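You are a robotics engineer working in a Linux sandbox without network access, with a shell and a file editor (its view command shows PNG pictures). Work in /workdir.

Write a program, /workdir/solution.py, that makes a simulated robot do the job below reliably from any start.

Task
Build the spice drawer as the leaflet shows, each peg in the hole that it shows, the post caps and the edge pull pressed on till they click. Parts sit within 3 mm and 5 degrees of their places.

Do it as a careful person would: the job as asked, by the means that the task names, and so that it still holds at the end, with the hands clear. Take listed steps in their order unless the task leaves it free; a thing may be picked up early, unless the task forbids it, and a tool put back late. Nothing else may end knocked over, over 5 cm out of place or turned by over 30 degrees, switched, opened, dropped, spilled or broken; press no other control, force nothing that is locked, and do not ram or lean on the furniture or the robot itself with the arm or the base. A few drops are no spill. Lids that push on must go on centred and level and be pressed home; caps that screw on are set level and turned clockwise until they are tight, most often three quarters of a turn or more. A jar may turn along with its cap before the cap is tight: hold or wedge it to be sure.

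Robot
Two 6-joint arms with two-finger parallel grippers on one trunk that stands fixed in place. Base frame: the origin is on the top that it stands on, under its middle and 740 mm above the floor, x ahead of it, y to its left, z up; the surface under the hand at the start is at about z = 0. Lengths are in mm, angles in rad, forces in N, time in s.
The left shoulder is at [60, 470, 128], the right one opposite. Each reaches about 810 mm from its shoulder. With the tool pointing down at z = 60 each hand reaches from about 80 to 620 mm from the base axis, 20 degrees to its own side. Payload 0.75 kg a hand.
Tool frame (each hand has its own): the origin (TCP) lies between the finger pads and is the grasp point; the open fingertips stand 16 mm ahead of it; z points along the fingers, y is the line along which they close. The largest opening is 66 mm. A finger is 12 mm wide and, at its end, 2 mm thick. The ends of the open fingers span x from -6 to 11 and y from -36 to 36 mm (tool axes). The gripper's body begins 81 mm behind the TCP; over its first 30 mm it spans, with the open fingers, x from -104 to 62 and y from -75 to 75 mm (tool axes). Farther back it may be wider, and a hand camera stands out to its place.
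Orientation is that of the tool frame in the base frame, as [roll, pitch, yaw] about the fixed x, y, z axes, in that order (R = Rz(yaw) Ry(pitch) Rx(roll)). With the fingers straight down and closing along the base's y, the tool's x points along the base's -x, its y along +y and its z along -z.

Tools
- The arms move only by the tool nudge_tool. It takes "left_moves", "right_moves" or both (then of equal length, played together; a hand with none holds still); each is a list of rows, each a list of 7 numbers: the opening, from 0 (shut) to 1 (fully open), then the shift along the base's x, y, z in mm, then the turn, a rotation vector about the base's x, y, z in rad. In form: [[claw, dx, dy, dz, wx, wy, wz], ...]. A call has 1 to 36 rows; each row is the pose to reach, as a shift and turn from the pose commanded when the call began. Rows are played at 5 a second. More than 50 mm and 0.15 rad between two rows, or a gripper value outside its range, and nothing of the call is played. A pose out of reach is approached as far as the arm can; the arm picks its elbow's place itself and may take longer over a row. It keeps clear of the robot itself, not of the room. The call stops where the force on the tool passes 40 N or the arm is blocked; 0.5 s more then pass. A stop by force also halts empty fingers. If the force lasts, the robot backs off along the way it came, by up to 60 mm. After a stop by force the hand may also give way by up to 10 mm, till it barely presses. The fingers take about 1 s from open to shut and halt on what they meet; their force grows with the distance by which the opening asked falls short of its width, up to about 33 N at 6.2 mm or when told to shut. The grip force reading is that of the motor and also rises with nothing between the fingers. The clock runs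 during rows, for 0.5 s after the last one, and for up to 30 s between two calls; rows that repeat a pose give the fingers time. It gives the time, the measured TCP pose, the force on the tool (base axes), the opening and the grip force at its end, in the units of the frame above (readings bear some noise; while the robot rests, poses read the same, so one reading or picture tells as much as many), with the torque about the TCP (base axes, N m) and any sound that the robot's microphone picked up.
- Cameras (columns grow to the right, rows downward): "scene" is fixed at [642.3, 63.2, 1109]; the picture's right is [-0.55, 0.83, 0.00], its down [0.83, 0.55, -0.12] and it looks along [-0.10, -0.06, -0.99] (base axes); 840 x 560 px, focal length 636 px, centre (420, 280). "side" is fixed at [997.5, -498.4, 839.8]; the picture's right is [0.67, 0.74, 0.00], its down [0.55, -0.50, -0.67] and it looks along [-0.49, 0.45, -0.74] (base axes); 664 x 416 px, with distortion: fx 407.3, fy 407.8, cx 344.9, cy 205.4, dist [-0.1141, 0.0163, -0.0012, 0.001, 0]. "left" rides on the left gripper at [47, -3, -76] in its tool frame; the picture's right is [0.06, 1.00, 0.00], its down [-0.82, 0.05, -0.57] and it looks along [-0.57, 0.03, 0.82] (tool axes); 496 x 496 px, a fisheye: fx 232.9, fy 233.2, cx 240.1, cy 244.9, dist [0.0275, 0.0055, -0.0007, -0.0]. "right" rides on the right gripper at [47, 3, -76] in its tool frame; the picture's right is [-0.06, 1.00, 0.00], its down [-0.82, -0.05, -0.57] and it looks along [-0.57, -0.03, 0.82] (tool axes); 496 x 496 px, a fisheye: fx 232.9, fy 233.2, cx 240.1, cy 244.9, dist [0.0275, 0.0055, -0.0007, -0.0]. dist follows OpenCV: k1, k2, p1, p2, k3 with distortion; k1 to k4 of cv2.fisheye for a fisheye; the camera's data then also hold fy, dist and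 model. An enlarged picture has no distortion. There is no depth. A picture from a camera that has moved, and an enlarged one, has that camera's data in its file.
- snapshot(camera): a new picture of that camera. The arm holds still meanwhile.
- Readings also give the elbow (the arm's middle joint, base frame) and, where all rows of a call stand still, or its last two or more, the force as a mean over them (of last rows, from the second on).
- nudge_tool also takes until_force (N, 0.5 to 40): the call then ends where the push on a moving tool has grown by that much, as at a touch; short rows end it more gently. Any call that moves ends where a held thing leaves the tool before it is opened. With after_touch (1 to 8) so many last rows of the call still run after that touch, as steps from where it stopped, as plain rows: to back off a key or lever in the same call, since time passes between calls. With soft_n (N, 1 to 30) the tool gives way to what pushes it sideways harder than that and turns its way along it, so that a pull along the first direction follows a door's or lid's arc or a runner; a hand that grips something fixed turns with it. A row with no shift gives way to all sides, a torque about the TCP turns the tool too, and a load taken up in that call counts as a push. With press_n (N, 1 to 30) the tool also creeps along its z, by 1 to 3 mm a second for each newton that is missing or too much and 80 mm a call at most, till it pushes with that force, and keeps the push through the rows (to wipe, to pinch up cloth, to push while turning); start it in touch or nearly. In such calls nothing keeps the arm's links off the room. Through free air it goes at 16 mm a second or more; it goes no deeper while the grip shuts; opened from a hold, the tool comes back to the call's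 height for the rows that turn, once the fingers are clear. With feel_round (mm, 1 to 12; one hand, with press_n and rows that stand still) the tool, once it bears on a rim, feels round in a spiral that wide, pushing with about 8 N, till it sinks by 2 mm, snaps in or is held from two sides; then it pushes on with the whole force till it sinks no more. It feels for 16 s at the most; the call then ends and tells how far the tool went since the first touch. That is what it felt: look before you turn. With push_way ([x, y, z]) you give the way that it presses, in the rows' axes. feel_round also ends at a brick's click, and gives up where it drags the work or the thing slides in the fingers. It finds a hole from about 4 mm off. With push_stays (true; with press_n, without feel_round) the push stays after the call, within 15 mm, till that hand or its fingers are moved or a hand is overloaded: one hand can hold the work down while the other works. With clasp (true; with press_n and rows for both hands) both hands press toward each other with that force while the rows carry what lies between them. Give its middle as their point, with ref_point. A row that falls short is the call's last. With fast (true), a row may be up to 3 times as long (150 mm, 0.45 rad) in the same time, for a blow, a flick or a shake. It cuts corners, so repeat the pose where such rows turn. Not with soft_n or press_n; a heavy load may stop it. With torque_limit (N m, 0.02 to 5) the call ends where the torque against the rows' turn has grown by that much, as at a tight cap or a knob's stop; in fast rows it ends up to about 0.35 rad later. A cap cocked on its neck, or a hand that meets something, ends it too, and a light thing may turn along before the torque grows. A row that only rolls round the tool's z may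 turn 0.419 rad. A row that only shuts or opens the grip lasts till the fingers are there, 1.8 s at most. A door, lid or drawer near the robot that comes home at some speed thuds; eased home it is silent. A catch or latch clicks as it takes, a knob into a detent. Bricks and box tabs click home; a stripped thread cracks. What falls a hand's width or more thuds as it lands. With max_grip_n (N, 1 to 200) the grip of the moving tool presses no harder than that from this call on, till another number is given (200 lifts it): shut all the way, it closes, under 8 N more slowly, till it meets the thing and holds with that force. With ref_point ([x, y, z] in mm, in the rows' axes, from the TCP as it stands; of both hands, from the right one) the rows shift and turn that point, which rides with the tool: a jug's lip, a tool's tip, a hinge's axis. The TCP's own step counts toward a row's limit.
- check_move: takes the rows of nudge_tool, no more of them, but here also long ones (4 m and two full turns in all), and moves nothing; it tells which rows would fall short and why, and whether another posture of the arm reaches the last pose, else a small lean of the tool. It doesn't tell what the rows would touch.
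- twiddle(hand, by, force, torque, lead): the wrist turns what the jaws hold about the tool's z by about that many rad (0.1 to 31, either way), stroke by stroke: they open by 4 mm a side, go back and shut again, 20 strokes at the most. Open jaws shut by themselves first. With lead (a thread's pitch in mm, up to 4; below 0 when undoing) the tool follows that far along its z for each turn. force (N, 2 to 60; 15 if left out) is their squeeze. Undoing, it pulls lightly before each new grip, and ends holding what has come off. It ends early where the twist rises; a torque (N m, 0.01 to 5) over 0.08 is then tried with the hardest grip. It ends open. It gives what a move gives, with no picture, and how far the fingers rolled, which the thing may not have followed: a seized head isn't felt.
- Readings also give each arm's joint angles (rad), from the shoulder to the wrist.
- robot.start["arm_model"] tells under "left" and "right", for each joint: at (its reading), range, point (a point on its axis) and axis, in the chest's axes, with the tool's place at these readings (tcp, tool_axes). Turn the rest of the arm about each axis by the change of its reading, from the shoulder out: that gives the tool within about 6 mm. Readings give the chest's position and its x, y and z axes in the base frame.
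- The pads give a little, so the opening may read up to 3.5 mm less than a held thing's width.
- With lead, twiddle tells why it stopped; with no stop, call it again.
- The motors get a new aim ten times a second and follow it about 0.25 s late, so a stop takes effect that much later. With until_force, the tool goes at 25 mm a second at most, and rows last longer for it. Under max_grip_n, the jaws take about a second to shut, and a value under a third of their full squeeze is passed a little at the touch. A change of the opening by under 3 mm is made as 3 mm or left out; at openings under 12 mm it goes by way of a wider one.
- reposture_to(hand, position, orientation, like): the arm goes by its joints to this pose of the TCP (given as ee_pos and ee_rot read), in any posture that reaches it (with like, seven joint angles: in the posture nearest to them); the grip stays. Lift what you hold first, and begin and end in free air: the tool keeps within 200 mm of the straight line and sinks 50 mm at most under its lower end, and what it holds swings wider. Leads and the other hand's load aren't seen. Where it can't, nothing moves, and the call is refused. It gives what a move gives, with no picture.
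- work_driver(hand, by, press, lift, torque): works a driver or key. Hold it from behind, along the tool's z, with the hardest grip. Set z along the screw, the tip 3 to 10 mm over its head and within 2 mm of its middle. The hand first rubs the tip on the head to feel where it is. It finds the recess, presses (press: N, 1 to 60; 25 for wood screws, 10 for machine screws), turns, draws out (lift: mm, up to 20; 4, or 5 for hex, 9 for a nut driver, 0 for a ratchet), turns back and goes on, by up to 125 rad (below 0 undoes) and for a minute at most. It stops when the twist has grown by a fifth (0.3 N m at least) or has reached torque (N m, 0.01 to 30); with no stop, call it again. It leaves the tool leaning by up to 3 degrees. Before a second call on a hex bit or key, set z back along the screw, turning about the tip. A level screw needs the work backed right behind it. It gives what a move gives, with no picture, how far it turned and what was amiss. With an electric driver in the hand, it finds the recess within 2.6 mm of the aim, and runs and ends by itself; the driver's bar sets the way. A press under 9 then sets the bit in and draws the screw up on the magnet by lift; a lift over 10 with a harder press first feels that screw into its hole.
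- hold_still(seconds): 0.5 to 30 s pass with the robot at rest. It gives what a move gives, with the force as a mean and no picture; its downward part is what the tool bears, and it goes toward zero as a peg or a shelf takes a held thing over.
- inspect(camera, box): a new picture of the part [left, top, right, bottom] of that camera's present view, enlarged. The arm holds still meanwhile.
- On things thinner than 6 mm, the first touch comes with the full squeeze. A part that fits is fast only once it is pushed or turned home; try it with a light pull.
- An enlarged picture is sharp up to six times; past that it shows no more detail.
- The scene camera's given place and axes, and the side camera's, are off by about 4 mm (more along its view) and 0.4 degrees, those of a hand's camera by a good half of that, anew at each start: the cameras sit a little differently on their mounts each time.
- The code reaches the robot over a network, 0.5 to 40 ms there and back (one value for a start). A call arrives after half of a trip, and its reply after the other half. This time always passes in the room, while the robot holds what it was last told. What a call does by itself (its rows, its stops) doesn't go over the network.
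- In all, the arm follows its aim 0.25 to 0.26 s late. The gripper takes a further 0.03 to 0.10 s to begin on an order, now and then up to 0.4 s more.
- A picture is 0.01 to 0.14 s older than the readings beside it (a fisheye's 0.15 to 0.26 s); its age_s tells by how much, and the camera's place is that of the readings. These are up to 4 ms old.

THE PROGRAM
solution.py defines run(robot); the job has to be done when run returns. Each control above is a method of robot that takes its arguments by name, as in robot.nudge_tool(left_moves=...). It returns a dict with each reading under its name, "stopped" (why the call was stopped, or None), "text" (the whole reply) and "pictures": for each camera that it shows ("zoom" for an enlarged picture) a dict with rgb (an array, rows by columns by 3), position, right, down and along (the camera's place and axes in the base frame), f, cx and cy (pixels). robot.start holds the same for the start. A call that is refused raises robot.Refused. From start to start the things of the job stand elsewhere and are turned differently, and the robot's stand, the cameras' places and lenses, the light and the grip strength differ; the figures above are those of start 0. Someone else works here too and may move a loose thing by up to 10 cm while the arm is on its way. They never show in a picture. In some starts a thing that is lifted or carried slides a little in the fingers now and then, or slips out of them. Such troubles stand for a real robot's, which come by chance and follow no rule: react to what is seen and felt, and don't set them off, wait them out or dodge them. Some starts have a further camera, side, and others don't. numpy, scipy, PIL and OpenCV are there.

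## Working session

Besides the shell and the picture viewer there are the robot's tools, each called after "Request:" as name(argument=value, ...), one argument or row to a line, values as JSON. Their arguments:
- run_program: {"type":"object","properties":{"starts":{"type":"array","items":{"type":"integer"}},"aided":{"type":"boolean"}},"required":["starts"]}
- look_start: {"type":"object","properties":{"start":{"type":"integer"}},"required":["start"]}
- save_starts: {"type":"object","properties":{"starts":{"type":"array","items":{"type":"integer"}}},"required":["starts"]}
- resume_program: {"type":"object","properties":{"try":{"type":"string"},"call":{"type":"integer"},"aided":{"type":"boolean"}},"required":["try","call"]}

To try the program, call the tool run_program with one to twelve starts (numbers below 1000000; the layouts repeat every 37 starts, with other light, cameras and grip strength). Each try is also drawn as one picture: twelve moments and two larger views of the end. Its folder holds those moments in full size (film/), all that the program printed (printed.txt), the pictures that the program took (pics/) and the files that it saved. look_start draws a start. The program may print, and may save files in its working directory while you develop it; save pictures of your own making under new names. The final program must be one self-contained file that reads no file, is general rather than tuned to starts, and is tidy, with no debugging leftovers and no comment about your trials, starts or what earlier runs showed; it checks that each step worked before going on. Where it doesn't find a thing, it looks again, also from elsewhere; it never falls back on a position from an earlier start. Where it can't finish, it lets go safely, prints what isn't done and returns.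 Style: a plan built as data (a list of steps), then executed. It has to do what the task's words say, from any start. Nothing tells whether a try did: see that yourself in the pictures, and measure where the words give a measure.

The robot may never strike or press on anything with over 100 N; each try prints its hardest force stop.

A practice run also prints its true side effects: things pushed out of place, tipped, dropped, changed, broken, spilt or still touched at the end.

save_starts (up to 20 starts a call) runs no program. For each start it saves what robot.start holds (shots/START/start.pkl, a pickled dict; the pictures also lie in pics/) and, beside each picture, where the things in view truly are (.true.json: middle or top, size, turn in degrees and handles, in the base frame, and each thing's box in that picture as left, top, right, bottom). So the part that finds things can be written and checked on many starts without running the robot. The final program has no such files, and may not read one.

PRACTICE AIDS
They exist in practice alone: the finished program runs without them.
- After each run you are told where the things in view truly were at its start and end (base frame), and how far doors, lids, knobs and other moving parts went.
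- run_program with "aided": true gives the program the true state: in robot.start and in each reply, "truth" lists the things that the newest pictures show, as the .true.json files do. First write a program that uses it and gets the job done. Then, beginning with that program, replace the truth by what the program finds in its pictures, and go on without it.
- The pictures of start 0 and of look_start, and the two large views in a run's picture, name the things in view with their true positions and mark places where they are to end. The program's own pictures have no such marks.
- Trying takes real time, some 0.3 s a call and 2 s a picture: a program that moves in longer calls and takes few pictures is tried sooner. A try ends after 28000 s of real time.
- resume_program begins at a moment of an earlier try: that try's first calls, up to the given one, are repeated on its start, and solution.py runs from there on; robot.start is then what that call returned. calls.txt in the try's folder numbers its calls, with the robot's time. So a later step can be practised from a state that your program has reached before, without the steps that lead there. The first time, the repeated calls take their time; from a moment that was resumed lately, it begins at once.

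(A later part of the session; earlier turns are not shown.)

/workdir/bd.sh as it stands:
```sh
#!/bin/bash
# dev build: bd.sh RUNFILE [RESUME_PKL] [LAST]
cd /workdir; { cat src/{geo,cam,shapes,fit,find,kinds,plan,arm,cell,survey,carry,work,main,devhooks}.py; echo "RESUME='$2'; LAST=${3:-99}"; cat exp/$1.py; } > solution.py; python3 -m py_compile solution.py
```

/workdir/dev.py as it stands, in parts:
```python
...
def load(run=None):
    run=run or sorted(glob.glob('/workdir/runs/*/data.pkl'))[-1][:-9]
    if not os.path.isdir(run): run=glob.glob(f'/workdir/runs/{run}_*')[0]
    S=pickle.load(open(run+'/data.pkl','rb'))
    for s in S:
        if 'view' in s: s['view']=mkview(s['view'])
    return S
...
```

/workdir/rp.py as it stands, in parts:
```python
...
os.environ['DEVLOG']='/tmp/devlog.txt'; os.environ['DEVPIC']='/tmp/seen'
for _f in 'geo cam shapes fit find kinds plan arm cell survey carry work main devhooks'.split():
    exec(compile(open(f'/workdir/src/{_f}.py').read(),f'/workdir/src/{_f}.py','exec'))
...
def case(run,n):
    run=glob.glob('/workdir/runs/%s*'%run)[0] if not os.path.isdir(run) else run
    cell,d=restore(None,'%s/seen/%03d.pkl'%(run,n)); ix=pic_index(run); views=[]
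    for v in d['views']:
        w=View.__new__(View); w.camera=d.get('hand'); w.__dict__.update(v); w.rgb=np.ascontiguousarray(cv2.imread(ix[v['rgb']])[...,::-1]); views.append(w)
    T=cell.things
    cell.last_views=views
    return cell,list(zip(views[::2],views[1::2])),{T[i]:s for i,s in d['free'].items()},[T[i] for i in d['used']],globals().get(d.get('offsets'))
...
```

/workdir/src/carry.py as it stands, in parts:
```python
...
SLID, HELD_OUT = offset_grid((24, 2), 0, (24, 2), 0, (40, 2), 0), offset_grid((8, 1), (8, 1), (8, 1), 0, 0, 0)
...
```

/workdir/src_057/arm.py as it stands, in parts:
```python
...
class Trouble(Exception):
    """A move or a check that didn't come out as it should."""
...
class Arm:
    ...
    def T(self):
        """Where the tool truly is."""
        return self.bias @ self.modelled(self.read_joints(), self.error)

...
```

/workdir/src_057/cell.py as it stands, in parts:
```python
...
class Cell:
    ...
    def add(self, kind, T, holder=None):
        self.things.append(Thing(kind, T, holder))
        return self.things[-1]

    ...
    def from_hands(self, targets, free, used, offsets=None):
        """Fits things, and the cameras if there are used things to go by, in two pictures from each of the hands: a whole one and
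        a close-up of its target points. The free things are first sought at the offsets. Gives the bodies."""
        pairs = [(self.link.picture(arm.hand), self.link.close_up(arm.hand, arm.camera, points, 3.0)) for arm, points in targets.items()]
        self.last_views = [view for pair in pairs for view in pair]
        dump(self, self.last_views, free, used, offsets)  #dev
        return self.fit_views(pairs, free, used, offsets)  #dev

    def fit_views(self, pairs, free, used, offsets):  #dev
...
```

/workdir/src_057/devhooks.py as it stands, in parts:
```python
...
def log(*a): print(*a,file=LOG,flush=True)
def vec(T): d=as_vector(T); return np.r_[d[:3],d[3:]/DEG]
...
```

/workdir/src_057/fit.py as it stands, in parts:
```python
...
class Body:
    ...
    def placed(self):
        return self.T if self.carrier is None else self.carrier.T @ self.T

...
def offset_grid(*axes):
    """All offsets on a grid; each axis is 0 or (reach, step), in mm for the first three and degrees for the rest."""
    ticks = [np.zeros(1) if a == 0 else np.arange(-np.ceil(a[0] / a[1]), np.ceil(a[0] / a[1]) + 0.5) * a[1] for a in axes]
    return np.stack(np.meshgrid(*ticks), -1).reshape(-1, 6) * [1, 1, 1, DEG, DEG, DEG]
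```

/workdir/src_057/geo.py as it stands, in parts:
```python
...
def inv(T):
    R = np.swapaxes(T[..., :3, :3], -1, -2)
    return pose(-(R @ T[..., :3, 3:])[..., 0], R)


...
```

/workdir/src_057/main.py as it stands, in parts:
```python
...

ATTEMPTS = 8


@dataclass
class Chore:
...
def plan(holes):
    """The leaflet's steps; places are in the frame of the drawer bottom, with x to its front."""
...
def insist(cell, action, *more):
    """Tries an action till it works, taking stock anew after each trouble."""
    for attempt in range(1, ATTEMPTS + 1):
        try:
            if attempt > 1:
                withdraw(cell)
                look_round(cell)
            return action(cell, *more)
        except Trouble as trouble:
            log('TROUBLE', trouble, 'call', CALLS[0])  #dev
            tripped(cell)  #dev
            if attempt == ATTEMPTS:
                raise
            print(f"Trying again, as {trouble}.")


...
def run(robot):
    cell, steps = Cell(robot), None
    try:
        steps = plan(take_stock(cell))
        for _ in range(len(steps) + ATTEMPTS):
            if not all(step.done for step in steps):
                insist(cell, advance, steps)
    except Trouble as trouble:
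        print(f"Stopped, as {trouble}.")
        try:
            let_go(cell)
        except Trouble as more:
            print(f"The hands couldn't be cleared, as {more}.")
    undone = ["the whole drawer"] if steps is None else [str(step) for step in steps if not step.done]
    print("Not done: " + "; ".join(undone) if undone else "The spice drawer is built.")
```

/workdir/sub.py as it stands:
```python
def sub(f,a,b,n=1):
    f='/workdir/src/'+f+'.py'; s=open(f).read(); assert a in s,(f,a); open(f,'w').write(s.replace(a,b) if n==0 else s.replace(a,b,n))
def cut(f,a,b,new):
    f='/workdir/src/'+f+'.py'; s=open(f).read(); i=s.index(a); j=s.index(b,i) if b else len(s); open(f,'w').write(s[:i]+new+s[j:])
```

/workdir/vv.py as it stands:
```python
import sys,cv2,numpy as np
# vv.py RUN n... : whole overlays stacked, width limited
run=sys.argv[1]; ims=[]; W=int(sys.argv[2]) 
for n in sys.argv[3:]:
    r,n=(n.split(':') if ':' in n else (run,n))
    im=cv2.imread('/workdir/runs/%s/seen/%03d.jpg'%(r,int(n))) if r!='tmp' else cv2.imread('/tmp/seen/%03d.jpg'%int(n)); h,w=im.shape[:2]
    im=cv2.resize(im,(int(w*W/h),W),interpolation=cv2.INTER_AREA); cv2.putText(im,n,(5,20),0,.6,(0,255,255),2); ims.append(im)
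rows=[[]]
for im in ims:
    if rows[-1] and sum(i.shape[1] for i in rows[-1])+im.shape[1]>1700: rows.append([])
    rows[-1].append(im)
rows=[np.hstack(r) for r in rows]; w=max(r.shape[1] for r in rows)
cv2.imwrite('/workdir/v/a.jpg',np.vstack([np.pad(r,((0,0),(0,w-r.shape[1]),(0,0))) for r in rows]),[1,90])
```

```bash
cd /workdir && ./py vv.py 057_start137 330 214 225 235; ls -la v/a.jpg
```

```text
-rw-r--r-- 1 agent agent 248329 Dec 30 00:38 v/a.jpg
```

View /workdir/v/a.jpg

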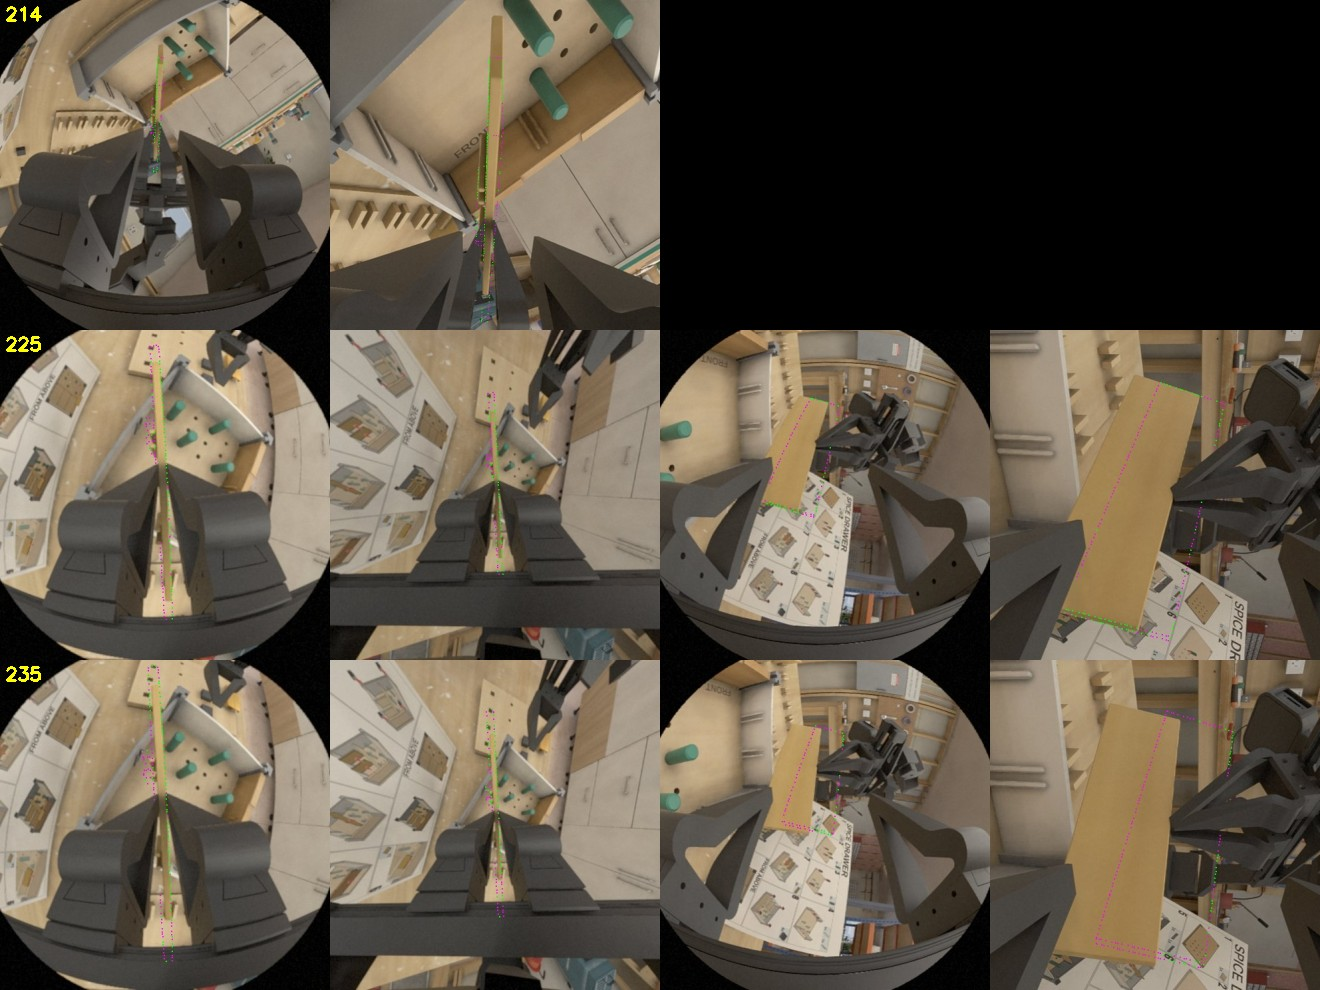

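```bash
cd /workdir && grep -n "def search" -A32 src/fit.py | cut -c1-200; grep -n "def offset_grid" -A8 src/*.py | cut -c1-200; cat > /tmp/a.py <<'E'
from rp import *
import time
NEW=offset_grid((24, 2), 0, (34, 2), 0, (40, 2), 0)-(0,0,8,0,0,0)
for n in (225,235):
  for g in (SLID,NEW):
    cell,pairs,free,used,offs=case('057_start137',n); t=time.time()
    part=list(free)[0]; b=cell.fit_views(pairs,free,used,g)[part]
    print(n,'%.2f'%b.score,vec(inv(part.T@part.pivot)@b.placed@part.pivot),'%.1f'%(time.time()-t))
E
./py /tmp/a.py
```

```text
136:    def search(self, mover, offsets, views, bodies, slack=2, keep=3):
137-        """The few poses of mover, out of many offsets from its pose, at which the bodies' edges lie best on the pictures'."""
138-        score, flows = np.zeros(len(offsets)), []
139-        for view in views:
140-            X, _, n = map(np.vstack, zip(*[self.normals(body, view, *self.outline(body, view, 6.0)) for body in bodies]))
141-            if len(X) < 8:
142-                continue
143-            some = np.linspace(0, len(X) - 1, min(len(X), 260)).astype(int)
144-            bins, maps = np.round(np.arctan2(n[some, 1], n[some, 0]) / (np.pi / 8)).astype(int) % 8, edge_maps(view, slack)
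145-            F = self.in_camera(mover, view) @ mover.pivot
146-            moves = pose(offsets[:, :3], Rotation.from_rotvec(offsets[:, 3:]).as_matrix())
147-            moves = F @ (inv(moves) if mover is self.views[view] else moves) @ inv(F)
148-            pixels = np.concatenate([view.project(X[some] @ M[:, :3, :3].transpose(0, 2, 1) + M[:, None, :3, 3]).round().astype(np.int32)
149-                                     for M in np.array_split(moves, 1 + len(moves) // 1500)])
150-            value = maps[bins, np.clip(pixels[..., 1], 0, view.height - 1), np.clip(pixels[..., 0], 0, view.width - 1)]
151-            score += np.where(view.inside(pixels), value, 0.15).sum(1)
152-            flows.append(pixels[:, ::10])
153-        if not flows:
154-            return []
155-        score *= 1 - 0.08 * ((offsets / np.maximum(np.abs(offsets).max(0), 1e-9)) ** 2).max(1)
156-        found, flows = [], np.concatenate(flows, 1)
157-        for i in np.argsort(-score)[:300]:
158-            if len(found) < keep and all(np.abs(flows[i] - flows[j]).max() > 3 * slack + 2 for j in found):
159-                found.append(i)
160-        return [mover.moved(offsets[i]) for i in found]
161-
162-    def best_of(self, mover, poses, reaches=(8, 4, 2)):
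163-        """Refines from each of the poses for mover and keeps the likeliest outcome; gives its share of edges on steps."""
164-        free = self.free
165-        starts, best = [b.T.copy() for b in free], None
166-        for T in poses or [mover.T]:
167-            for b, s in zip(free, starts):
168-                b.T = s.copy()
src/fit.py:211:def offset_grid(*axes):
src/fit.py-212-    """All offsets on a grid; each axis is 0 or (reach, step), in mm for the first three and degrees for the rest."""
src/fit.py-213-    ticks = [np.zeros(1) if a == 0 else np.arange(-np.ceil(a[0] / a[1]), np.ceil(a[0] / a[1]) + 0.5) * a[1] for a in axes]
src/fit.py-214-    return np.stack(np.meshgrid(*ticks), -1).reshape(-1, 6) * [1, 1, 1, DEG, DEG, DEG]
225 0.44 [ -5.2  -0.5 -11.7   0.   -1.7   0. ] 0.8
225 0.80 [ -5.2  -0.2 -29.7  -0.3  -0.5  -0. ] 0.8
235 0.34 [ 0.5 -0.6 -0.4  0.3  0.5  0. ] 0.7
235 0.79 [ -8.5  -0.4 -31.6  -0.6   5.9   0. ] 0.8
```

```bash
cd /workdir && ./py -c "
from sub import *
sub('carry','''SLID, HELD_OUT = offset_grid((24, 2), 0, (24, 2), 0, (40, 2), 0), offset_grid((8, 1), (8, 1), (8, 1), 0, 0, 0)''','''SLID = offset_grid((24, 2), 0, (34, 2), 0, (40, 2), 0) - (0, 0, 8, 0, 0, 0)
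HELD_OUT = offset_grid((8, 1), (8, 1), (8, 1), 0, 0, 0)''')
"; cat src/geo.py src/cam.py; sed -n 1,94p src/arm.py
```

```text
import functools
import itertools
from dataclasses import dataclass

import cv2
import numpy as np
from scipy.spatial.transform import Rotation

# ---------------------------------------------------------------- poses (4 x 4 matrices; most helpers also take stacks)

UP = np.array([0.0, 0.0, 1.0])
DEG = np.pi / 180
SAME = np.eye(4)


def norm(v):
    return np.linalg.norm(v, axis=-1)


def unit(v):
    return np.asarray(v, float) / max(norm(v), 1e-9)


def ramp(value, low, high):
    return np.clip((value - low) / (high - low), 0, 1)


def turn(vector):
    return cv2.Rodrigues(np.asarray(vector, float))[0]


def turn_vector(R):
    return Rotation.from_matrix(R).as_rotvec()


def pose(p=(0, 0, 0), R=np.eye(3)):
    T = np.zeros(np.broadcast_shapes(np.shape(p)[:-1], np.shape(R)[:-2]) + (4, 4))
    T[..., :3, :3], T[..., :3, 3], T[..., 3, 3] = R, p, 1
    return T


def about(axis, angle):
    i, j = (axis + 1) % 3, (axis + 2) % 3
    T = np.tile(SAME, np.shape(angle) + (1, 1))
    T[..., i, i] = T[..., j, j] = np.cos(angle)
    T[..., j, i], T[..., i, j] = np.sin(angle), -np.sin(angle)
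    return T


def rot_x(angle):
    return about(0, angle)


def rot_y(angle):
    return about(1, angle)


def rot_z(angle):
    return about(2, angle)


def at(x, y, z=0.0, degrees=0.0):
    return pose((x, y, z)) @ rot_z(degrees * DEG)


def inv(T):
    R = np.swapaxes(T[..., :3, :3], -1, -2)
    return pose(-(R @ T[..., :3, 3:])[..., 0], R)


def squared_up(T):
    u, _, vt = np.linalg.svd(T[:3, :3])
    return pose(T[:3, 3], u @ vt)


def apply(T, points):
    return np.asarray(points, float) @ T[:3, :3].T + T[:3, 3]


def shifted(T, d):
    return pose(T[..., :3, 3] + d, T[..., :3, :3])


def turned_about(T, point, vector):
    return pose(point) @ pose(R=turn(vector)) @ pose(-np.asarray(point)) @ T


def small_pose(d):
    return pose(d[:3], turn(d[3:]))


def as_vector(T):
    return np.r_[T[:3, 3], turn_vector(T[:3, :3])]


def yaw_of(T):
    return np.arctan2(T[1, 0], T[0, 0])


def gap(A, B):
    """Distance and angle between two poses."""
    return norm(A[:3, 3] - B[:3, 3]), norm(turn_vector(A[:3, :3].T @ B[:3, :3]))


def blend(A, B, s):
    w = turn_vector(B[:3, :3] @ A[:3, :3].T)
    return pose(A[:3, 3] + s * (B[:3, 3] - A[:3, 3]), turn(s * w) @ A[:3, :3])


def tool_pose(point, heading, pitch):
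    """The tool at a point, leaning from straight down by pitch so that it points along heading."""
    return pose(point) @ rot_z(heading) @ rot_y(np.pi - np.asarray(pitch))


# ---------------------------------------------------------------- arm kinematics

SIDE = {"left": 1, "right": -1}
SHOULDER = {hand: np.array([60.0, 470.0 * side, 128.0]) for hand, side in SIDE.items()}
UPPER_ARM, FOREARM, HAND_LENGTH, ELBOW_SET = np.hypot(300, 59.55), 300.0, 199.7, np.arctan2(59.55, 300)
JOINT_LOW = np.array([-3.0, -1.75, 0.25, -3.0, 0.05, -3.0])
JOINT_HIGH = np.array([3.0, 1.2, 3.05, 3.0, 2.15, 3.0])


def arm_frames(shoulder, q):
    """The frames of the six joints; the last is that of the tool."""
    waist = pose(shoulder) @ rot_z(q[..., 0])
    upper = waist @ rot_y(q[..., 1] + ELBOW_SET)
    elbow = upper @ at(0, 0, UPPER_ARM) @ rot_y(q[..., 2] - ELBOW_SET)
    fore = elbow @ at(0, 0, FOREARM) @ rot_z(q[..., 3])
    wrist = fore @ rot_y(q[..., 4])
    return waist, upper, elbow, fore, wrist, wrist @ at(0, 0, HAND_LENGTH) @ rot_z(q[..., 5])


def forward(shoulder, q):
    return arm_frames(shoulder, q)[-1]


def joints(shoulder, T):
    """Joint angles for a tool pose, with the wrist bent downward; a pose too far away gives the straight arm."""
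    d = T[..., :3, 3] - HAND_LENGTH * T[..., :3, 2] - shoulder
    waist = np.arctan2(d[..., 1], d[..., 0])
    bend = np.arccos(np.clip((norm(d) ** 2 - UPPER_ARM ** 2 - FOREARM ** 2) / (2 * UPPER_ARM * FOREARM), -1, 1))
    upper = np.arctan2(norm(d[..., :2]), d[..., 2]) - np.arctan2(FOREARM * np.sin(bend), UPPER_ARM + FOREARM * np.cos(bend))
    W = rot_y(-upper - bend) @ rot_z(-waist) @ T
    return np.stack([waist, upper - ELBOW_SET, bend + ELBOW_SET, np.arctan2(W[..., 1, 2], W[..., 0, 2]),
                     np.arccos(np.clip(W[..., 2, 2], -1, 1)), np.arctan2(W[..., 2, 1], -W[..., 2, 0])], -1)


def awkwardness(q):
    """Grows as a posture nears the straight arm, the straight wrist or a joint's stop; infinite where it is of no use."""
    room = np.stack([q[..., 2] - 0.6, 2.95 - q[..., 2], 1.15 - q[..., 1], q[..., 1] + 1.5, q[..., 4] - 0.3, 2.07 - q[..., 4],
                     (2.4 - np.abs(q[..., 3])) / 3, 2.9 - np.abs(q[..., 5]), 1.9 - np.abs(q[..., 0])], -1)
    cost = ramp(room, np.array([0.5, 0.3, 0.2, 0.3, 0.5, 0.2, 0.5, 0.3, 0.3]), 0) ** 2 * [4, 2, 1, 1, 2, 1, 2, 1, 1] + 60 * np.maximum(-room, 0)
    return np.where((room > [-0.18, 0, -0.02, 0, -0.13, 0, 0, 0, 0]).all(-1), cost.sum(-1), np.inf)


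def jacobian(q):
    """Shift and turn of the tool, in base axes, for each joint."""
    frames = arm_frames(np.zeros(3), q)
    tip = frames[-1][:3, 3]
    axes = [F[:3, k] for F, k in zip(frames, (2, 1, 1, 2, 1, 2))]
    return np.array([np.r_[np.cross(a, tip - F[:3, 3]), a] for a, F in zip(axes, frames)]).T


# ---------------------------------------------------------------- pictures

class View:
    """One picture with its lens; T is the pose given for the named camera (x right, y down, z ahead)."""

    def __init__(self, camera, picture):
        self.camera = camera
        self.rgb = np.ascontiguousarray(picture["rgb"][..., :3])
        self.f, self.cx, self.cy = picture["f"], picture["cx"], picture["cy"]
        self.fy = picture.get("fy", self.f)
        self.fisheye = picture.get("model") == "fisheye"
        self.dist = np.asarray(picture["dist"], float) if "dist" in picture else None
        self.T = squared_up(pose(picture["position"], np.array([picture[k] for k in ("right", "down", "along")], float).T))
        self.height, self.width = self.rgb.shape[:2]
        self.cache = {}

    def project(self, X):
        """Pixel indices of points given in the camera's frame."""
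        X = np.asarray(X, float)
        if self.fisheye:
            r = np.maximum(np.hypot(X[..., 0], X[..., 1]), 1e-9)
            a = np.arctan2(r, X[..., 2])
            k = self.dist
            s = a * (1 + a ** 2 * (k[0] + a ** 2 * (k[1] + a ** 2 * (k[2] + a ** 2 * k[3])))) / r
            x, y = X[..., 0] * s, X[..., 1] * s
        else:
            z = np.maximum(X[..., 2], 1e-3)
            x, y = X[..., 0] / z, X[..., 1] / z
            if self.dist is not None:
                k1, k2, p1, p2, k3 = self.dist
                r2 = np.minimum(x * x + y * y, 2.0)
                s = 1 + r2 * (k1 + r2 * (k2 + r2 * k3))
                x, y = x * s + 2 * p1 * x * y + p2 * (r2 + 2 * x * x), y * s + p1 * (r2 + 2 * y * y) + 2 * p2 * x * y
        return np.stack([self.f * x + self.cx - 0.5, self.fy * y + self.cy - 0.5], -1)

    def rays(self, uv):
        """Directions, in the camera's frame, of pixel indices."""
        uv = np.asarray(uv, float)
        x, y = (uv[..., 0] + 0.5 - self.cx) / self.f, (uv[..., 1] + 0.5 - self.cy) / self.fy
        if not self.fisheye:
            return np.stack([x, y, np.ones_like(x)], -1)
        r = np.maximum(np.hypot(x, y), 1e-9)
        a, k = r.copy(), self.dist
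        for _ in range(6):
            a = r / (1 + a ** 2 * (k[0] + a ** 2 * (k[1] + a ** 2 * (k[2] + a ** 2 * k[3]))))
        return np.stack([x / r * np.sin(a), y / r * np.sin(a), np.cos(a)], -1)

    def inside(self, uv, margin=0):
        ok = ((uv[..., 0] >= margin) & (uv[..., 0] <= self.width - 1 - margin)
              & (uv[..., 1] >= margin) & (uv[..., 1] <= self.height - 1 - margin))
        if self.fisheye:
            ok &= np.hypot(uv[..., 0] - self.cx, uv[..., 1] - self.cy) < 1.04 * self.f - margin
        return ok

    def smooth(self, sigma):
        """The picture blurred, on a scale on which steps in dark and in light parts weigh alike."""
        if sigma not in self.cache:
            self.cache[sigma] = cv2.GaussianBlur(np.log(self.rgb.astype(np.float32) + 25), (0, 0), sigma)
        return self.cache[sigma]

    @property
    def tint(self):
        """Red and blue against green, and lightness, all as logarithms."""
        if "tint" not in self.cache:
            light = np.log(cv2.GaussianBlur(self.rgb, (0, 0), 0.8).astype(np.float32) + 4)
            self.cache["tint"] = np.stack([light[..., 0] - light[..., 1], light[..., 2] - light[..., 1], light[..., 1]], -1)
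        return self.cache["tint"]

    def on_level(self, camera, uv, z):
        """The point at height z that a pixel shows."""
        ray = camera[:3, :3] @ self.rays(uv)
        return camera[:3, 3] + ray * (z - camera[2, 3]) / min(ray[2], -1e-6)

    def box_round(self, camera, points, most=6.0):
        """The box to enlarge so as to see the points."""
        uv = self.project(apply(inv(camera), points))
        size = np.array([self.width, self.height], float)
        half = size / 2 * np.clip(1.15 * (np.ptp(uv, axis=0) / size).max(), 1 / most, 1)
        middle = np.clip((uv.min(0) + uv.max(0)) / 2, half, size - half)
        return np.r_[middle - half, middle + half]


def sample(image, uv):
    """Values of an image at pixel indices of any shape."""
    flat = np.asarray(uv, np.float32).reshape(-1, 2)
    count = len(flat)
    flat = np.vstack([flat, np.zeros((-count % 512 or (512 if count == 0 else 0), 2), np.float32)]).reshape(-1, 512, 2)
    out = cv2.remap(image, flat, None, cv2.INTER_LINEAR, borderMode=cv2.BORDER_REPLICATE)
    return out.reshape((-1,) + image.shape[2:])[:count].reshape(np.shape(uv)[:-1] + image.shape[2:])


def plan_view(view, camera, frame, xs, ys, z=0.0):
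    """The plane at height z of a frame as a map: rows follow xs, columns follow ys."""
    grid = np.stack(np.broadcast_arrays(xs[:, None], ys[None, :], z), -1)
    uv = view.project(apply(inv(camera) @ frame, grid))
    return sample(view.rgb, uv), view.inside(uv)


# ---------------------------------------------------------------- the arms

class Trouble(Exception):
    """A move or a check that didn't come out as it should."""


class Snag(Trouble):
    """A part that is still in the hand hasn't gone into its place."""


class NoWay(Trouble):
    """No arm can bring a part to its place as things stand."""


class Link:
    """The robot's controls, with the latest readings."""

    def __init__(self, robot):
        self.robot, self.now, self.clicks = robot, dict(robot.start), 0
        self.lenses = {camera: View(camera, picture) for camera, picture in robot.start["pictures"].items()}

    def call(self, name, **arguments):
        try:
            reply = getattr(self.robot, name)(**arguments)
        except self.robot.Refused as refusal:
            raise Trouble(f"{name} was refused: {refusal}") from None
        self.now.update(reply)
        self.clicks += sum(line.startswith("heard") and ("snap" in line or "click" in line) for line in reply["text"].splitlines())
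        called(name, arguments, reply)  #dev
        return reply

    def picture(self, camera):
        return View(camera, self.call("snapshot", camera=camera)["pictures"][camera])

    def close_up(self, camera, T, points, most=6.0):
        """An enlarged picture of the points, from the camera at T."""
        frame = self.lenses[camera].box_round(T, points, most)
        return View(camera, self.call("inspect", camera=camera, box=[int(round(b)) for b in frame])["pictures"]["zoom"])


class Arm:
    """One arm. Poses given to it are true ones: it learns how its readings err, and allows for its joints' sag and friction."""

    ERROR_SPREAD = np.r_[np.array([1.5, 1.0, 1.0, 3, 3, 4]) * DEG, 10, 10, 3, 0.4, 0.4, 0.6, np.full(3, 0.25 * DEG)]
    # In mrad: a joint's sag and friction, as a constant and for each metre of the hand's lever about it.
    SAG = np.array([[0, -6.6, 0, 0, 0, 0], [0, 55.6, 31.1, 132, 95, 0]])
    FRICTION = np.array([[5.2, 0, 7.8, 1.5, 1.4, 4.2], [0, 26.5, 0, 0, 0, 0]])
    STIFFNESS = np.array([43.0, 265.0, 227.0, 78.0, 37.0, 10.0]) * 1e3

    def __init__(self, link, hand):
        self.link, self.hand, self.side, self.base, self.other = link, hand, SIDE[hand], SHOULDER[hand], None
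        self.mount = inv(self.read_pose()) @ link.lenses[hand].T
        self.error, self.sightings, self.bias = np.zeros(15), [], SAME
        self.aim, self.meant, self.aim_known = self.read_joints(), self.read_joints(), False
        self.trim, self.lead, self.push, self.claw = np.zeros(6), np.zeros(6), np.zeros(6), 1.0
        self.load, self.load_width, self.grasp = None, 0.0, SAME

    def reading(self, name):
        return self.link.now[f"{self.hand}_{name}"]

    def read_pose(self):
        return pose(self.reading("ee_pos"), Rotation.from_euler("xyz", self.reading("ee_rot")).as_matrix())

    def read_joints(self):
        return joints(self.base, self.read_pose())

    @property
    def width(self):
        return self.reading("width")

    @property
    def holds(self):
        return self.width > self.load_width - 4

    def modelled(self, read, error):
        return forward(self.base + error[6:9], read + error[:6])

    @property
    def shoulder(self):
        return self.base + self.error[6:9]

    def posture(self, T):
        """The true joint angles with the tool at T."""
        return joints(self.shoulder, T)

    @property
    def T(self):
        """Where the tool truly is."""
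        return self.bias @ self.modelled(self.read_joints(), self.error)

    @property
    def camera_in_tool(self):
```

```bash
cd /workdir && cat src/find.py; sed -n 1,135p src/fit.py; sed -n 168,214p src/fit.py
```

```text
# ---------------------------------------------------------------- finding things in a whole picture

def likeness(tint, colour):
    """How much each pixel, with its tint taken against that of the drawer bottom, looks like a colour."""
    red, blue, light = tint[..., 0], tint[..., 1], tint[..., 2]
    shade = np.minimum(light, 0)
    if colour == "green":
        return ramp(-red, 0.3, 0.5)
    if colour == "oak":
        return ramp(red + 0.09 * shade, 0.02, 0.07) * ramp(light, -1.3, -0.9)
    if colour in ("yellow", "brass"):
        return ramp(0.13 * shade - blue, *((0.08, 0.16) if colour == "yellow" else (0.25, 0.4)))
    plain = ramp(blue - red, 0.15, 0.3) * ramp(red, -0.4, -0.3)
    return plain if colour == "black" else plain * ramp(light, -1.3, -0.9)


def wood_tint(view, camera, board):
    P = [(x, y, 0) for x in range(-90, 91, 10) for y in range(-110, 111, 10)]
    uv = view.project(apply(inv(camera) @ board, P))
    return np.median(sample(view.tint, uv[view.inside(uv)]), 0)


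def paint(canvas, view, camera, shape, T, origin=(0, 0), value=1):
    for hull in shape.hulls:
        X = apply(inv(camera) @ T, hull)
        if X[:, 2].min() > 1:
            uv = np.clip(view.project(X) - origin, -2e4, 2e4)
            cv2.fillConvexPoly(canvas, np.round(cv2.convexHull(uv.astype(np.float32)) * 16).astype(np.int32), value, shift=4)
    return canvas


def without_long_patches(view, camera, like, most):
    """Leaves out the patches that reach farther than most across the table, such as tape on the floor."""
    _, patches, boxes, _ = cv2.connectedComponentsWithStats((like > 0.3).astype(np.uint8))
    long = [norm(view.on_level(camera, b[:2], 0) - view.on_level(camera, b[:2] + b[2:4], 0)) > most for b in boxes]
    return like * ~np.array(long)[patches]


def spot(view, camera, like, shape, stances, keep=6, step=110.0, level=lambda place: 0.0):
    """The poses, best first, at which the shape's silhouette covers what looks like it and its surroundings don't."""
    margin = max(view.width, view.height)
    like = np.pad(like.astype(np.float32) - 0.3, margin)
    found, back = [], inv(camera)
    for seed in [np.array([x, y, 0.0]) for x in np.arange(150, 760, step) for y in np.arange(-605, 610, step)]:
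        X = apply(back, seed + apply(stances[0], shape.middle) * UP)
        if X[2] < 40 or not view.inside(view.project(X), -20):
            continue
        scale = view.f / np.linalg.norm(X)
        reach, rim = int(0.65 * step * scale) + 2, int(4 * scale) + 2
        for stance in stances:
            T = shifted(stance, seed - apply(stance, shape.middle) * [1, 1, 0])
            uv = view.project(apply(back @ T, shape.corners))
            low, high = np.floor(uv.min(0)).astype(int) - rim - 1, np.ceil(uv.max(0)).astype(int) + rim + 2
            a, b = low - reach + margin, high + reach + margin
            if a.min() < 0 or b[0] > like.shape[1] or b[1] > like.shape[0]:
                continue
            window = like[a[1]:b[1], a[0]:b[0]]
            inner = paint(np.zeros((high - low)[::-1], np.uint8), view, camera, shape, T, low)
            if (window > 0.2).sum() < 0.25 * inner.sum():
                continue
            outer = cv2.dilate(inner, np.ones((2 * rim + 1,) * 2, np.uint8)) - inner
            match = cv2.matchTemplate(window, (inner / max(inner.sum(), 1) - outer / max(outer.sum(), 1)).astype(np.float32), cv2.TM_CCORR)
            _, score, _, peak = cv2.minMaxLoc(match)
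            middle = apply(T, shape.middle)
            pixel = view.project(apply(back, middle)) + peak - reach
            floor = level(view.on_level(camera, pixel, middle[2]))
            found.append((score, shifted(T, view.on_level(camera, pixel, middle[2] + floor) - middle)))
    chosen = []
    for score, T in sorted(found, key=lambda f: -f[0]):
        if all(np.abs(apply(T, shape.corners) - apply(other, shape.corners)).max() > 25 for _, other in chosen):
            chosen.append((score, T))
            if len(chosen) == keep:
                break
    return chosen


def turned(rests, degrees):
    return [rot_z(a * DEG) @ rest for rest in rests for a in degrees]


def spot_board(view, camera):
    """The rough pose of the drawer bottom, from its pattern of holes."""
    xs, ys = np.arange(50, 900, 2.0), np.arange(-600, 600, 2.0)
    plan, seen = plan_view(view, camera, SAME, xs, ys, BOARD_TOP)
    grey = np.log(plan.sum(2, dtype=np.float32) + 60)
    darker = cv2.morphologyEx(grey, cv2.MORPH_BLACKHAT, cv2.getStructuringElement(cv2.MORPH_ELLIPSE, (11, 11)))
    spots = np.clip(cv2.GaussianBlur(darker, (0, 0), 1.0), 0, 0.35) * seen
    between = [(x + 22, y) for x, y in HOLES] + [(x, y - 17) for x, y in HOLES]
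    marks = [(x, y, 1.0) for x, y in HOLES] + [(x, y, 1.5) for x, y in SOCKETS] + [(x, y, -0.6) for x, y in between]
    best, m = (-1.0, None), 90
    for yaw in np.arange(-60, 61, 1.5) * DEG:
        score = np.zeros((len(xs) - 2 * m, len(ys) - 2 * m), np.float32)
        for x, y, weight in marks:
            i, j = np.round(rot_z(yaw)[:2, :2] @ [x, y] / 2).astype(int) + m
            score += weight * spots[i:i + score.shape[0], j:j + score.shape[1]]
        i, j = np.unravel_index(score.argmax(), score.shape)
        if score[i, j] > best[0]:
            best = score[i, j], at(xs[i + m], ys[j + m], BOARD_TOP, yaw / DEG)
    return best[1]


def read_drawing(view, camera, leaflet):
    """The holes in which the leaflet's view from above shows pegs, or None if it can't be made out."""
    step, scale = 0.3, 0.264
    sheet = leaflet @ rot_y(np.pi / 2)
    downs, acrosses = np.arange(-120, 20, step), np.arange(40, 220, step)
    flat = np.log(plan_view(view, camera, sheet, downs, acrosses)[0].astype(np.float32) + 4)
    light = cv2.blur(flat.mean(2), (13, 13))
    offsets = np.round(np.array(SOCKETS) * scale / step).astype(int)
    m = np.abs(offsets).max() + 10
    darkest = np.max([light[m + i:i - m, m + j:j - m] for i, j in offsets], 0)
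    middle = np.array(np.unravel_index(darkest.argmin(), darkest.shape)) + m
    caps = []
    for i, j in middle + offsets:
        near = cv2.blur(flat.mean(2), (19, 19))[i - 9:i + 10, j - 9:j + 10]
        caps.append(np.array(np.unravel_index(near.argmin(), near.shape)) + [i - 9, j - 9])
    warp = cv2.getPerspectiveTransform(np.float32(SOCKETS), np.float32(caps))
    cells = cv2.perspectiveTransform(np.float32([HOLES]), warp)[0]
    green = sample(cv2.GaussianBlur(flat[..., 1] - flat[..., 0], (0, 0), 2.5), cells[:, ::-1])
    order = np.argsort(-green)
    if green[order[3]] - green[order[4]] < 0.15:
        return None
    return [HOLES[i] for i in sorted(order[:4])]


# ---------------------------------------------------------------- fitting shapes to pictures

class Body:
    """A shape or a camera at a pose, which is in the frame of its carrier if it rides with a camera.
    sigma, if given, frees the pose in a fit: its spread along and about the axes of pivot."""

    def __init__(self, shape, T, sigma=None, used=True, pivot=SAME, carrier=None):
        self.shape, self.T, self.used, self.pivot, self.carrier = shape, squared_up(T), used, squared_up(pivot), carrier
        self.sigma = None if sigma is None else np.r_[sigma[:3], np.array(sigma[3:]) * DEG]
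        self.score, self.count, self.spread = 0.0, 0, None

    @property
    def placed(self):
        return self.T if self.carrier is None else self.carrier.T @ self.T

    def moved(self, d):
        return squared_up(self.T @ self.pivot @ small_pose(d) @ inv(self.pivot))

    def offset(self, start):
        return as_vector(inv(start @ self.pivot) @ self.T @ self.pivot)


class Sight:
    """Pictures, each with the body that stands for its camera, and the bodies in them."""

    def __init__(self, views, bodies):
        self.views, self.bodies, self.cameras = views, bodies, list(dict.fromkeys(views.values()))

    @property
    def free(self):
        return [b for b in self.cameras + self.bodies if b.sigma is not None]

    def in_camera(self, body, view):
        return inv(self.views[view].T) @ body.placed

    def outline(self, body, view, spacing=4.0):
        """The body's edge points that this view should show, and their directions, in the body's frame."""
        C = self.in_camera(body, view)
        edges = body.shape.edges(inv(C)[:3, 3])
        X, D = apply(C, edges.points), edges.directions
        uv = view.project(X)
        along = norm(view.project(X + 0.5 * D @ C[:3, :3].T) - uv) * 2
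        keep = view.inside(uv, 4) & (X[:, 2] > 10) & (along * norm(X) > 0.15 * view.f)
        keep &= (np.arange(len(X)) * 0.618034) % 1 < along * edges.spacing / spacing
        P, D, X = (edges.points + edges.inset)[keep], D[keep], X[keep]
        seen = np.ones(len(P), bool)
        for other in self.bodies:
            if seen.any():
                B = inv(self.in_camera(other, view))
                seen[seen] = ~other.shape.hides(B[:3, 3], apply(B, X[seen]))
        return P[seen], D[seen]

    def normals(self, body, view, P, D):
        C = self.in_camera(body, view)
        X = apply(C, P)
        uv = view.project(X)
        t = view.project(X + 0.2 * D @ C[:3, :3].T) - uv
        t /= np.maximum(norm(t)[:, None], 1e-9)
        return X, uv, np.c_[-t[:, 1], t[:, 0]]

    @staticmethod
    def steps(view, uv, n, reach):
        """For each point the three clearest steps in colour across its edge: offsets in pixels and strengths."""
        s = np.arange(-reach - 2, reach + 2.1, 0.5 if reach < 5 else 1.0)
        t = np.c_[n[:, 1], -n[:, 0]]
        spots = uv[:, None, None] + s[None, :, None, None] * n[:, None, None] + np.array([-2, 0, 2])[None, None, :, None] * t[:, None, None]
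        profile = sample(view.smooth(0.9), spots).mean(2)
        k = int(round(1 / (s[1] - s[0])))
        g = np.linalg.norm(profile[:, 2 * k:] - profile[:, :-2 * k], axis=2)
        a, b, c = g[:, :-2], g[:, 1:-1], g[:, 2:]
        peak = np.where((b > a) & (b >= c), b, 0)
        place = s[k + 1:-k - 1] + (s[1] - s[0]) * 0.5 * (a - c) / np.minimum(a - 2 * b + c, -1e-9) * (peak > 0)
        best = np.argsort(-peak, 1)[:, :3]
        return np.take_along_axis(place, best, 1), np.take_along_axis(peak, best, 1)

    def matches(self, reach):
        """For each used body in each view: its edge points, their pixels and normals, and the steps near them."""
        for body, view in itertools.product([b for b in self.bodies if b.used], self.views):
            P, D = self.outline(body, view)
            if len(P):
                _, uv, n = self.normals(body, view, P, D)
                yield (body, view, P, uv, n) + self.steps(view, uv, n, reach)

    def refine(self, reaches=(10, 6, 3, 2), starts=None):
        """Moves the free poses till the edges lie on the steps in the pictures; gives the share that does."""
        free = self.free
        starts = starts or [b.T.copy() for b in free]
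        slot = {b: slice(6 * i, 6 * i + 6) for i, b in enumerate(free)}
        prior = np.concatenate([1 / b.sigma ** 2 for b in free])
        for reach in reaches:
            matches = list(self.matches(reach))
            for width in (0.6 * reach, 0.45 * reach, 0.35 * reach):
                H = np.diag(prior)
                g = -prior * np.concatenate([b.offset(s) for b, s in zip(free, starts)])
                for body, view, P, uv, n, place, strength in matches:
                    X = apply(self.in_camera(body, view), P)
                    now = view.project(X)
                    miss = place - ((now - uv) * n).sum(1)[:, None]
                    like = ramp(strength, FAINT, CLEAR) * (1 + np.minimum(strength, 0.3)) / (1 + (miss / width) ** 2) ** 2
                    pick = like.argmax(1)[:, None]
                    w, r = np.take_along_axis(like, pick, 1)[:, 0], np.take_along_axis(miss, pick, 1)[:, 0]
                    G = np.stack([((view.project(X + 0.05 * e) - now) * n).sum(1) / 0.05 for e in np.eye(3)], 1)
                    w /= (PIXEL_NOISE ** 2 + (SHAPE_NOISE * norm(G)) ** 2) * (3 + len(P) / INDEPENDENT_EDGES)
                    J = np.zeros((len(P), len(prior)))
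                    for mover, sign in ((body, 1), (body.carrier, 1), (self.views[view], -1)):
                        if mover in slot:
                            F = self.in_camera(mover, view) @ mover.pivot
                            A = sign * G @ F[:3, :3]
                            J[:, slot[mover]] += np.c_[A, np.cross(apply(inv(F), X), A)]
                    H += (J.T * w) @ J
                    g += (J.T * w) @ r
                step = np.linalg.solve(H, g)
                for b in free:
                    b.T = b.moved(step[slot[b]])
        for b in free:
            b.spread = np.linalg.inv(H)[slot[b], slot[b]]
        return self.rate()

    def rate(self):
        """Gives each body the share of its edge points that lie on a step, and returns that share over all.
        Cameras that show a fair number of points count alike."""
        tally = np.zeros((len(self.bodies), len(self.cameras), 2))
        for body, view, P, _, _, place, strength in self.matches(3):
            hits = (ramp(strength, FAINT, CLEAR) * np.exp(-(place / 1.5) ** 2)).max(1)
            tally[self.bodies.index(body), self.cameras.index(self.views[view])] += hits.sum(), len(P)

        def share(hits, counts):
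            return (hits / np.maximum(counts, 100)).sum() / max(np.minimum(counts / 100, 1).sum(), 1e-9)

        for body, (hits, counts) in zip(self.bodies, tally.transpose(0, 2, 1)):
            body.score, body.count = share(hits, counts), counts.sum()
        return share(*tally.sum(0).T)

                b.T = s.copy()
            mover.T = T.copy()
            merit = self.refine(reaches, starts) - 0.02 * sum(np.log1p((b.offset(s) / b.sigma) ** 2).sum() for b, s in zip(free, starts))
            if best is None or merit > best[0]:
                best = merit, [(b.T, b.spread) for b in free]
        for b, (T, spread) in zip(free, best[1]):
            b.T, b.spread = T, spread
        return self.rate()

    def only(self, mover, bodies, poses):
        """As best_of, but freeing the mover alone and going by these bodies alone; its own pose is tried too."""
        everything = self.cameras + self.bodies
        before = [(b.sigma, b.used) for b in everything]
        for b in everything:
            b.sigma, b.used = b.sigma if b is mover else None, b in bodies
        share = self.best_of(mover, poses + [mover.T], (6, 3, 2))
        for b, state in zip(everything, before):
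            b.sigma, b.used = state
        return share


FAINT, CLEAR, PIXEL_NOISE, SHAPE_NOISE, INDEPENDENT_EDGES = 0.02, 0.07, 0.5, 0.12, 10


def edge_maps(view, slack):
    """For eight directions, how clear an edge facing that way is within slack pixels of each pixel."""
    key = ("edges", slack)
    if key not in view.cache:
        image = view.smooth(1.1)
        gx, gy = cv2.Sobel(image, cv2.CV_32F, 1, 0, ksize=1), cv2.Sobel(image, cv2.CV_32F, 0, 1, ksize=1)
        xx, xy, yy = (gx * gx).sum(2), (gx * gy).sum(2), (gy * gy).sum(2)
        disc = cv2.getStructuringElement(cv2.MORPH_ELLIPSE, (2 * slack + 1, 2 * slack + 1))
        maps = []
        for a in np.arange(8) * np.pi / 8:
            c, s = np.float32(np.cos(a)), np.float32(np.sin(a))
            across = np.sqrt(np.maximum(c * c * xx + 2 * c * s * xy + s * s * yy, 0))
            along = np.sqrt(np.maximum(s * s * xx - 2 * c * s * xy + c * c * yy, 0))
            clear = np.clip((across - 2 * along - FAINT) / (1.5 * CLEAR), 0, 1)
            maps.append(cv2.GaussianBlur(cv2.dilate(clear, disc), (0, 0), 0.4 * slack + 0.3))
        view.cache[key] = np.array(maps)
    return view.cache[key]


def offset_grid(*axes):
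    """All offsets on a grid; each axis is 0 or (reach, step), in mm for the first three and degrees for the rest."""
    ticks = [np.zeros(1) if a == 0 else np.arange(-np.ceil(a[0] / a[1]), np.ceil(a[0] / a[1]) + 0.5) * a[1] for a in axes]
    return np.stack(np.meshgrid(*ticks), -1).reshape(-1, 6) * [1, 1, 1, DEG, DEG, DEG]
```

```bash
cd /workdir && cat > /tmp/e.py <<'E'
from sub import *
sub('geo','''import functools
''','''"""Builds the spice drawer of the leaflet with two arms.

The overhead camera finds the drawer bottom, the rack, the tray and the parts, and reads the pegs' holes off the leaflet.
Each arm learns how its readings err by looking at the drawer bottom. plan() then lists the steps as data, and run() works
through them: a part is picked up, passed to the other hand if need be, and fitted while the free hand's camera looks on.
Every step is checked by sight or sound; after a trouble the program takes stock anew and tries again.

Lengths are in mm, angles in rad and forces in N.
"""
import functools
''')
sub('main','''ATTEMPTS = 8
''','''ATTEMPTS = 8
# A fit or a plan that has nothing to go on ends in one of the errors that follow Trouble.
FAILURES = (Trouble, ValueError, IndexError, cv2.error)
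''')
sub('main','''        except Trouble as trouble:
            log('TROUBLE', trouble, 'call', CALLS[0])  #dev
''','''        except FAILURES as trouble:
            log('TROUBLE', trouble, 'call', CALLS[0], '' if isinstance(trouble, Trouble) else 'BUG ' + traceback.format_exc())  #dev
''')
sub('main','''    except Trouble as trouble:
        print(f"Stopped''','''    except FAILURES as trouble:
        print(f"Stopped''')
sub('main','''        except Trouble as more:''','''        except FAILURES as more:''')
E
./py /tmp/e.py; cat > final.py <<'E'
"""final build: final.py OUT"""
import re,sys,ast,builtins
s=''.join(open(f'/workdir/src/{f}.py').read() for f in 'geo cam shapes fit find kinds plan arm cell survey carry work main'.split())
s=s.replace("offsets)  #dev\n\n    def fit_views","offsets)  #dev\n    def fit_views")
s=''.join(l for l in s.splitlines(True) if not l.rstrip().endswith('#dev'))
s=re.sub(r'\n{4,}','\n\n\n',s)
open(sys.argv[1],'w').write(s)
tree=ast.parse(s)
names=[n for n in ast.walk(tree) if isinstance(n,ast.Name)]
stored={n.id for n in names if not isinstance(n.ctx,ast.Load)}|{n.name for n in ast.walk(tree) if isinstance(n,(ast.FunctionDef,ast.ClassDef,ast.ExceptHandler))}|{n.arg for n in ast.walk(tree) if isinstance(n,ast.arg)}|{(a.asname or a.name) for n in ast.walk(tree) if isinstance(n,(ast.Import,ast.ImportFrom)) for a in n.names}
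loaded={n.id for n in names if isinstance(n.ctx,ast.Load)}; attrs={n.attr for n in ast.walk(tree) if isinstance(n,ast.Attribute) and isinstance(n.ctx,ast.Load)}
print('undefined',loaded-stored-set(dir(builtins)))
print('unused',{n for n in stored-loaded-attrs if n and not n.startswith('__')})
print('unused attrs',{n.attr for n in ast.walk(tree) if isinstance(n,ast.Attribute)}-attrs)
for f in ast.walk(tree):
    if isinstance(f,ast.FunctionDef):
        ns=[n for n in ast.walk(f) if isinstance(n,ast.Name)]
        u=({n.id for n in ns if isinstance(n.ctx,ast.Store)}|{a.arg for a in f.args.args})-{n.id for n in ns if isinstance(n.ctx,ast.Load)}-{'_','self'}
        if u: print('  local unused',f.name,u)
print(len(s.splitlines()),'lines; longest',max(map(len,s.splitlines())),'over 140:',sum(len(l)>140 for l in s.splitlines()))
E
./py final.py /tmp/final.py; cat > /tmp/a.py <<'E'
import pickle,glob,numpy as np
S=set();C=set()
for f in glob.glob('shots/*/start.pkl'):
    d=pickle.load(open(f,'rb')); m=d['arm_model']['left']
    S.add((tuple(np.round(d['chest position'] if 'chest position' in d else d.get('chest_position'),0)),))
    C.add(tuple((k,v.get('model'),'dist' in v) for k,v in sorted(d['pictures'].items())))
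print(len(glob.glob('shots/*/start.pkl')),S); [print(c) for c in C]
E
./py /tmp/a.py
```

```text
undefined set()
unused {'run', '_'}
unused attrs set()
  local unused read_leaflet {'view'}
  local unused top_of {'low'}
  local unused edges {'eye'}
  local unused hides {'eye'}
  local unused shun {'cost'}
2763 lines; longest 158 over 140: 31
37 {((np.float64(-0.0), np.float64(0.0), np.float64(128.0)),)}
(('left', 'fisheye', True), ('right', 'fisheye', True), ('scene', None, False), ('side', 'radial', True))
```

```bash
cd /workdir && ./py -c "
from sub import *
sub('work','''    low, high = part.kind.shape.bounds
    reach = 0.6''','''    high = part.kind.shape.bounds[1]
    reach = 0.6''')
"; ./bd.sh run "" 99; rm -rf src_060; cp -r src src_060; rm -rf runs/00* runs/01* runs/02* runs/03*; du -sh runs
```

```text
16G	runs
```

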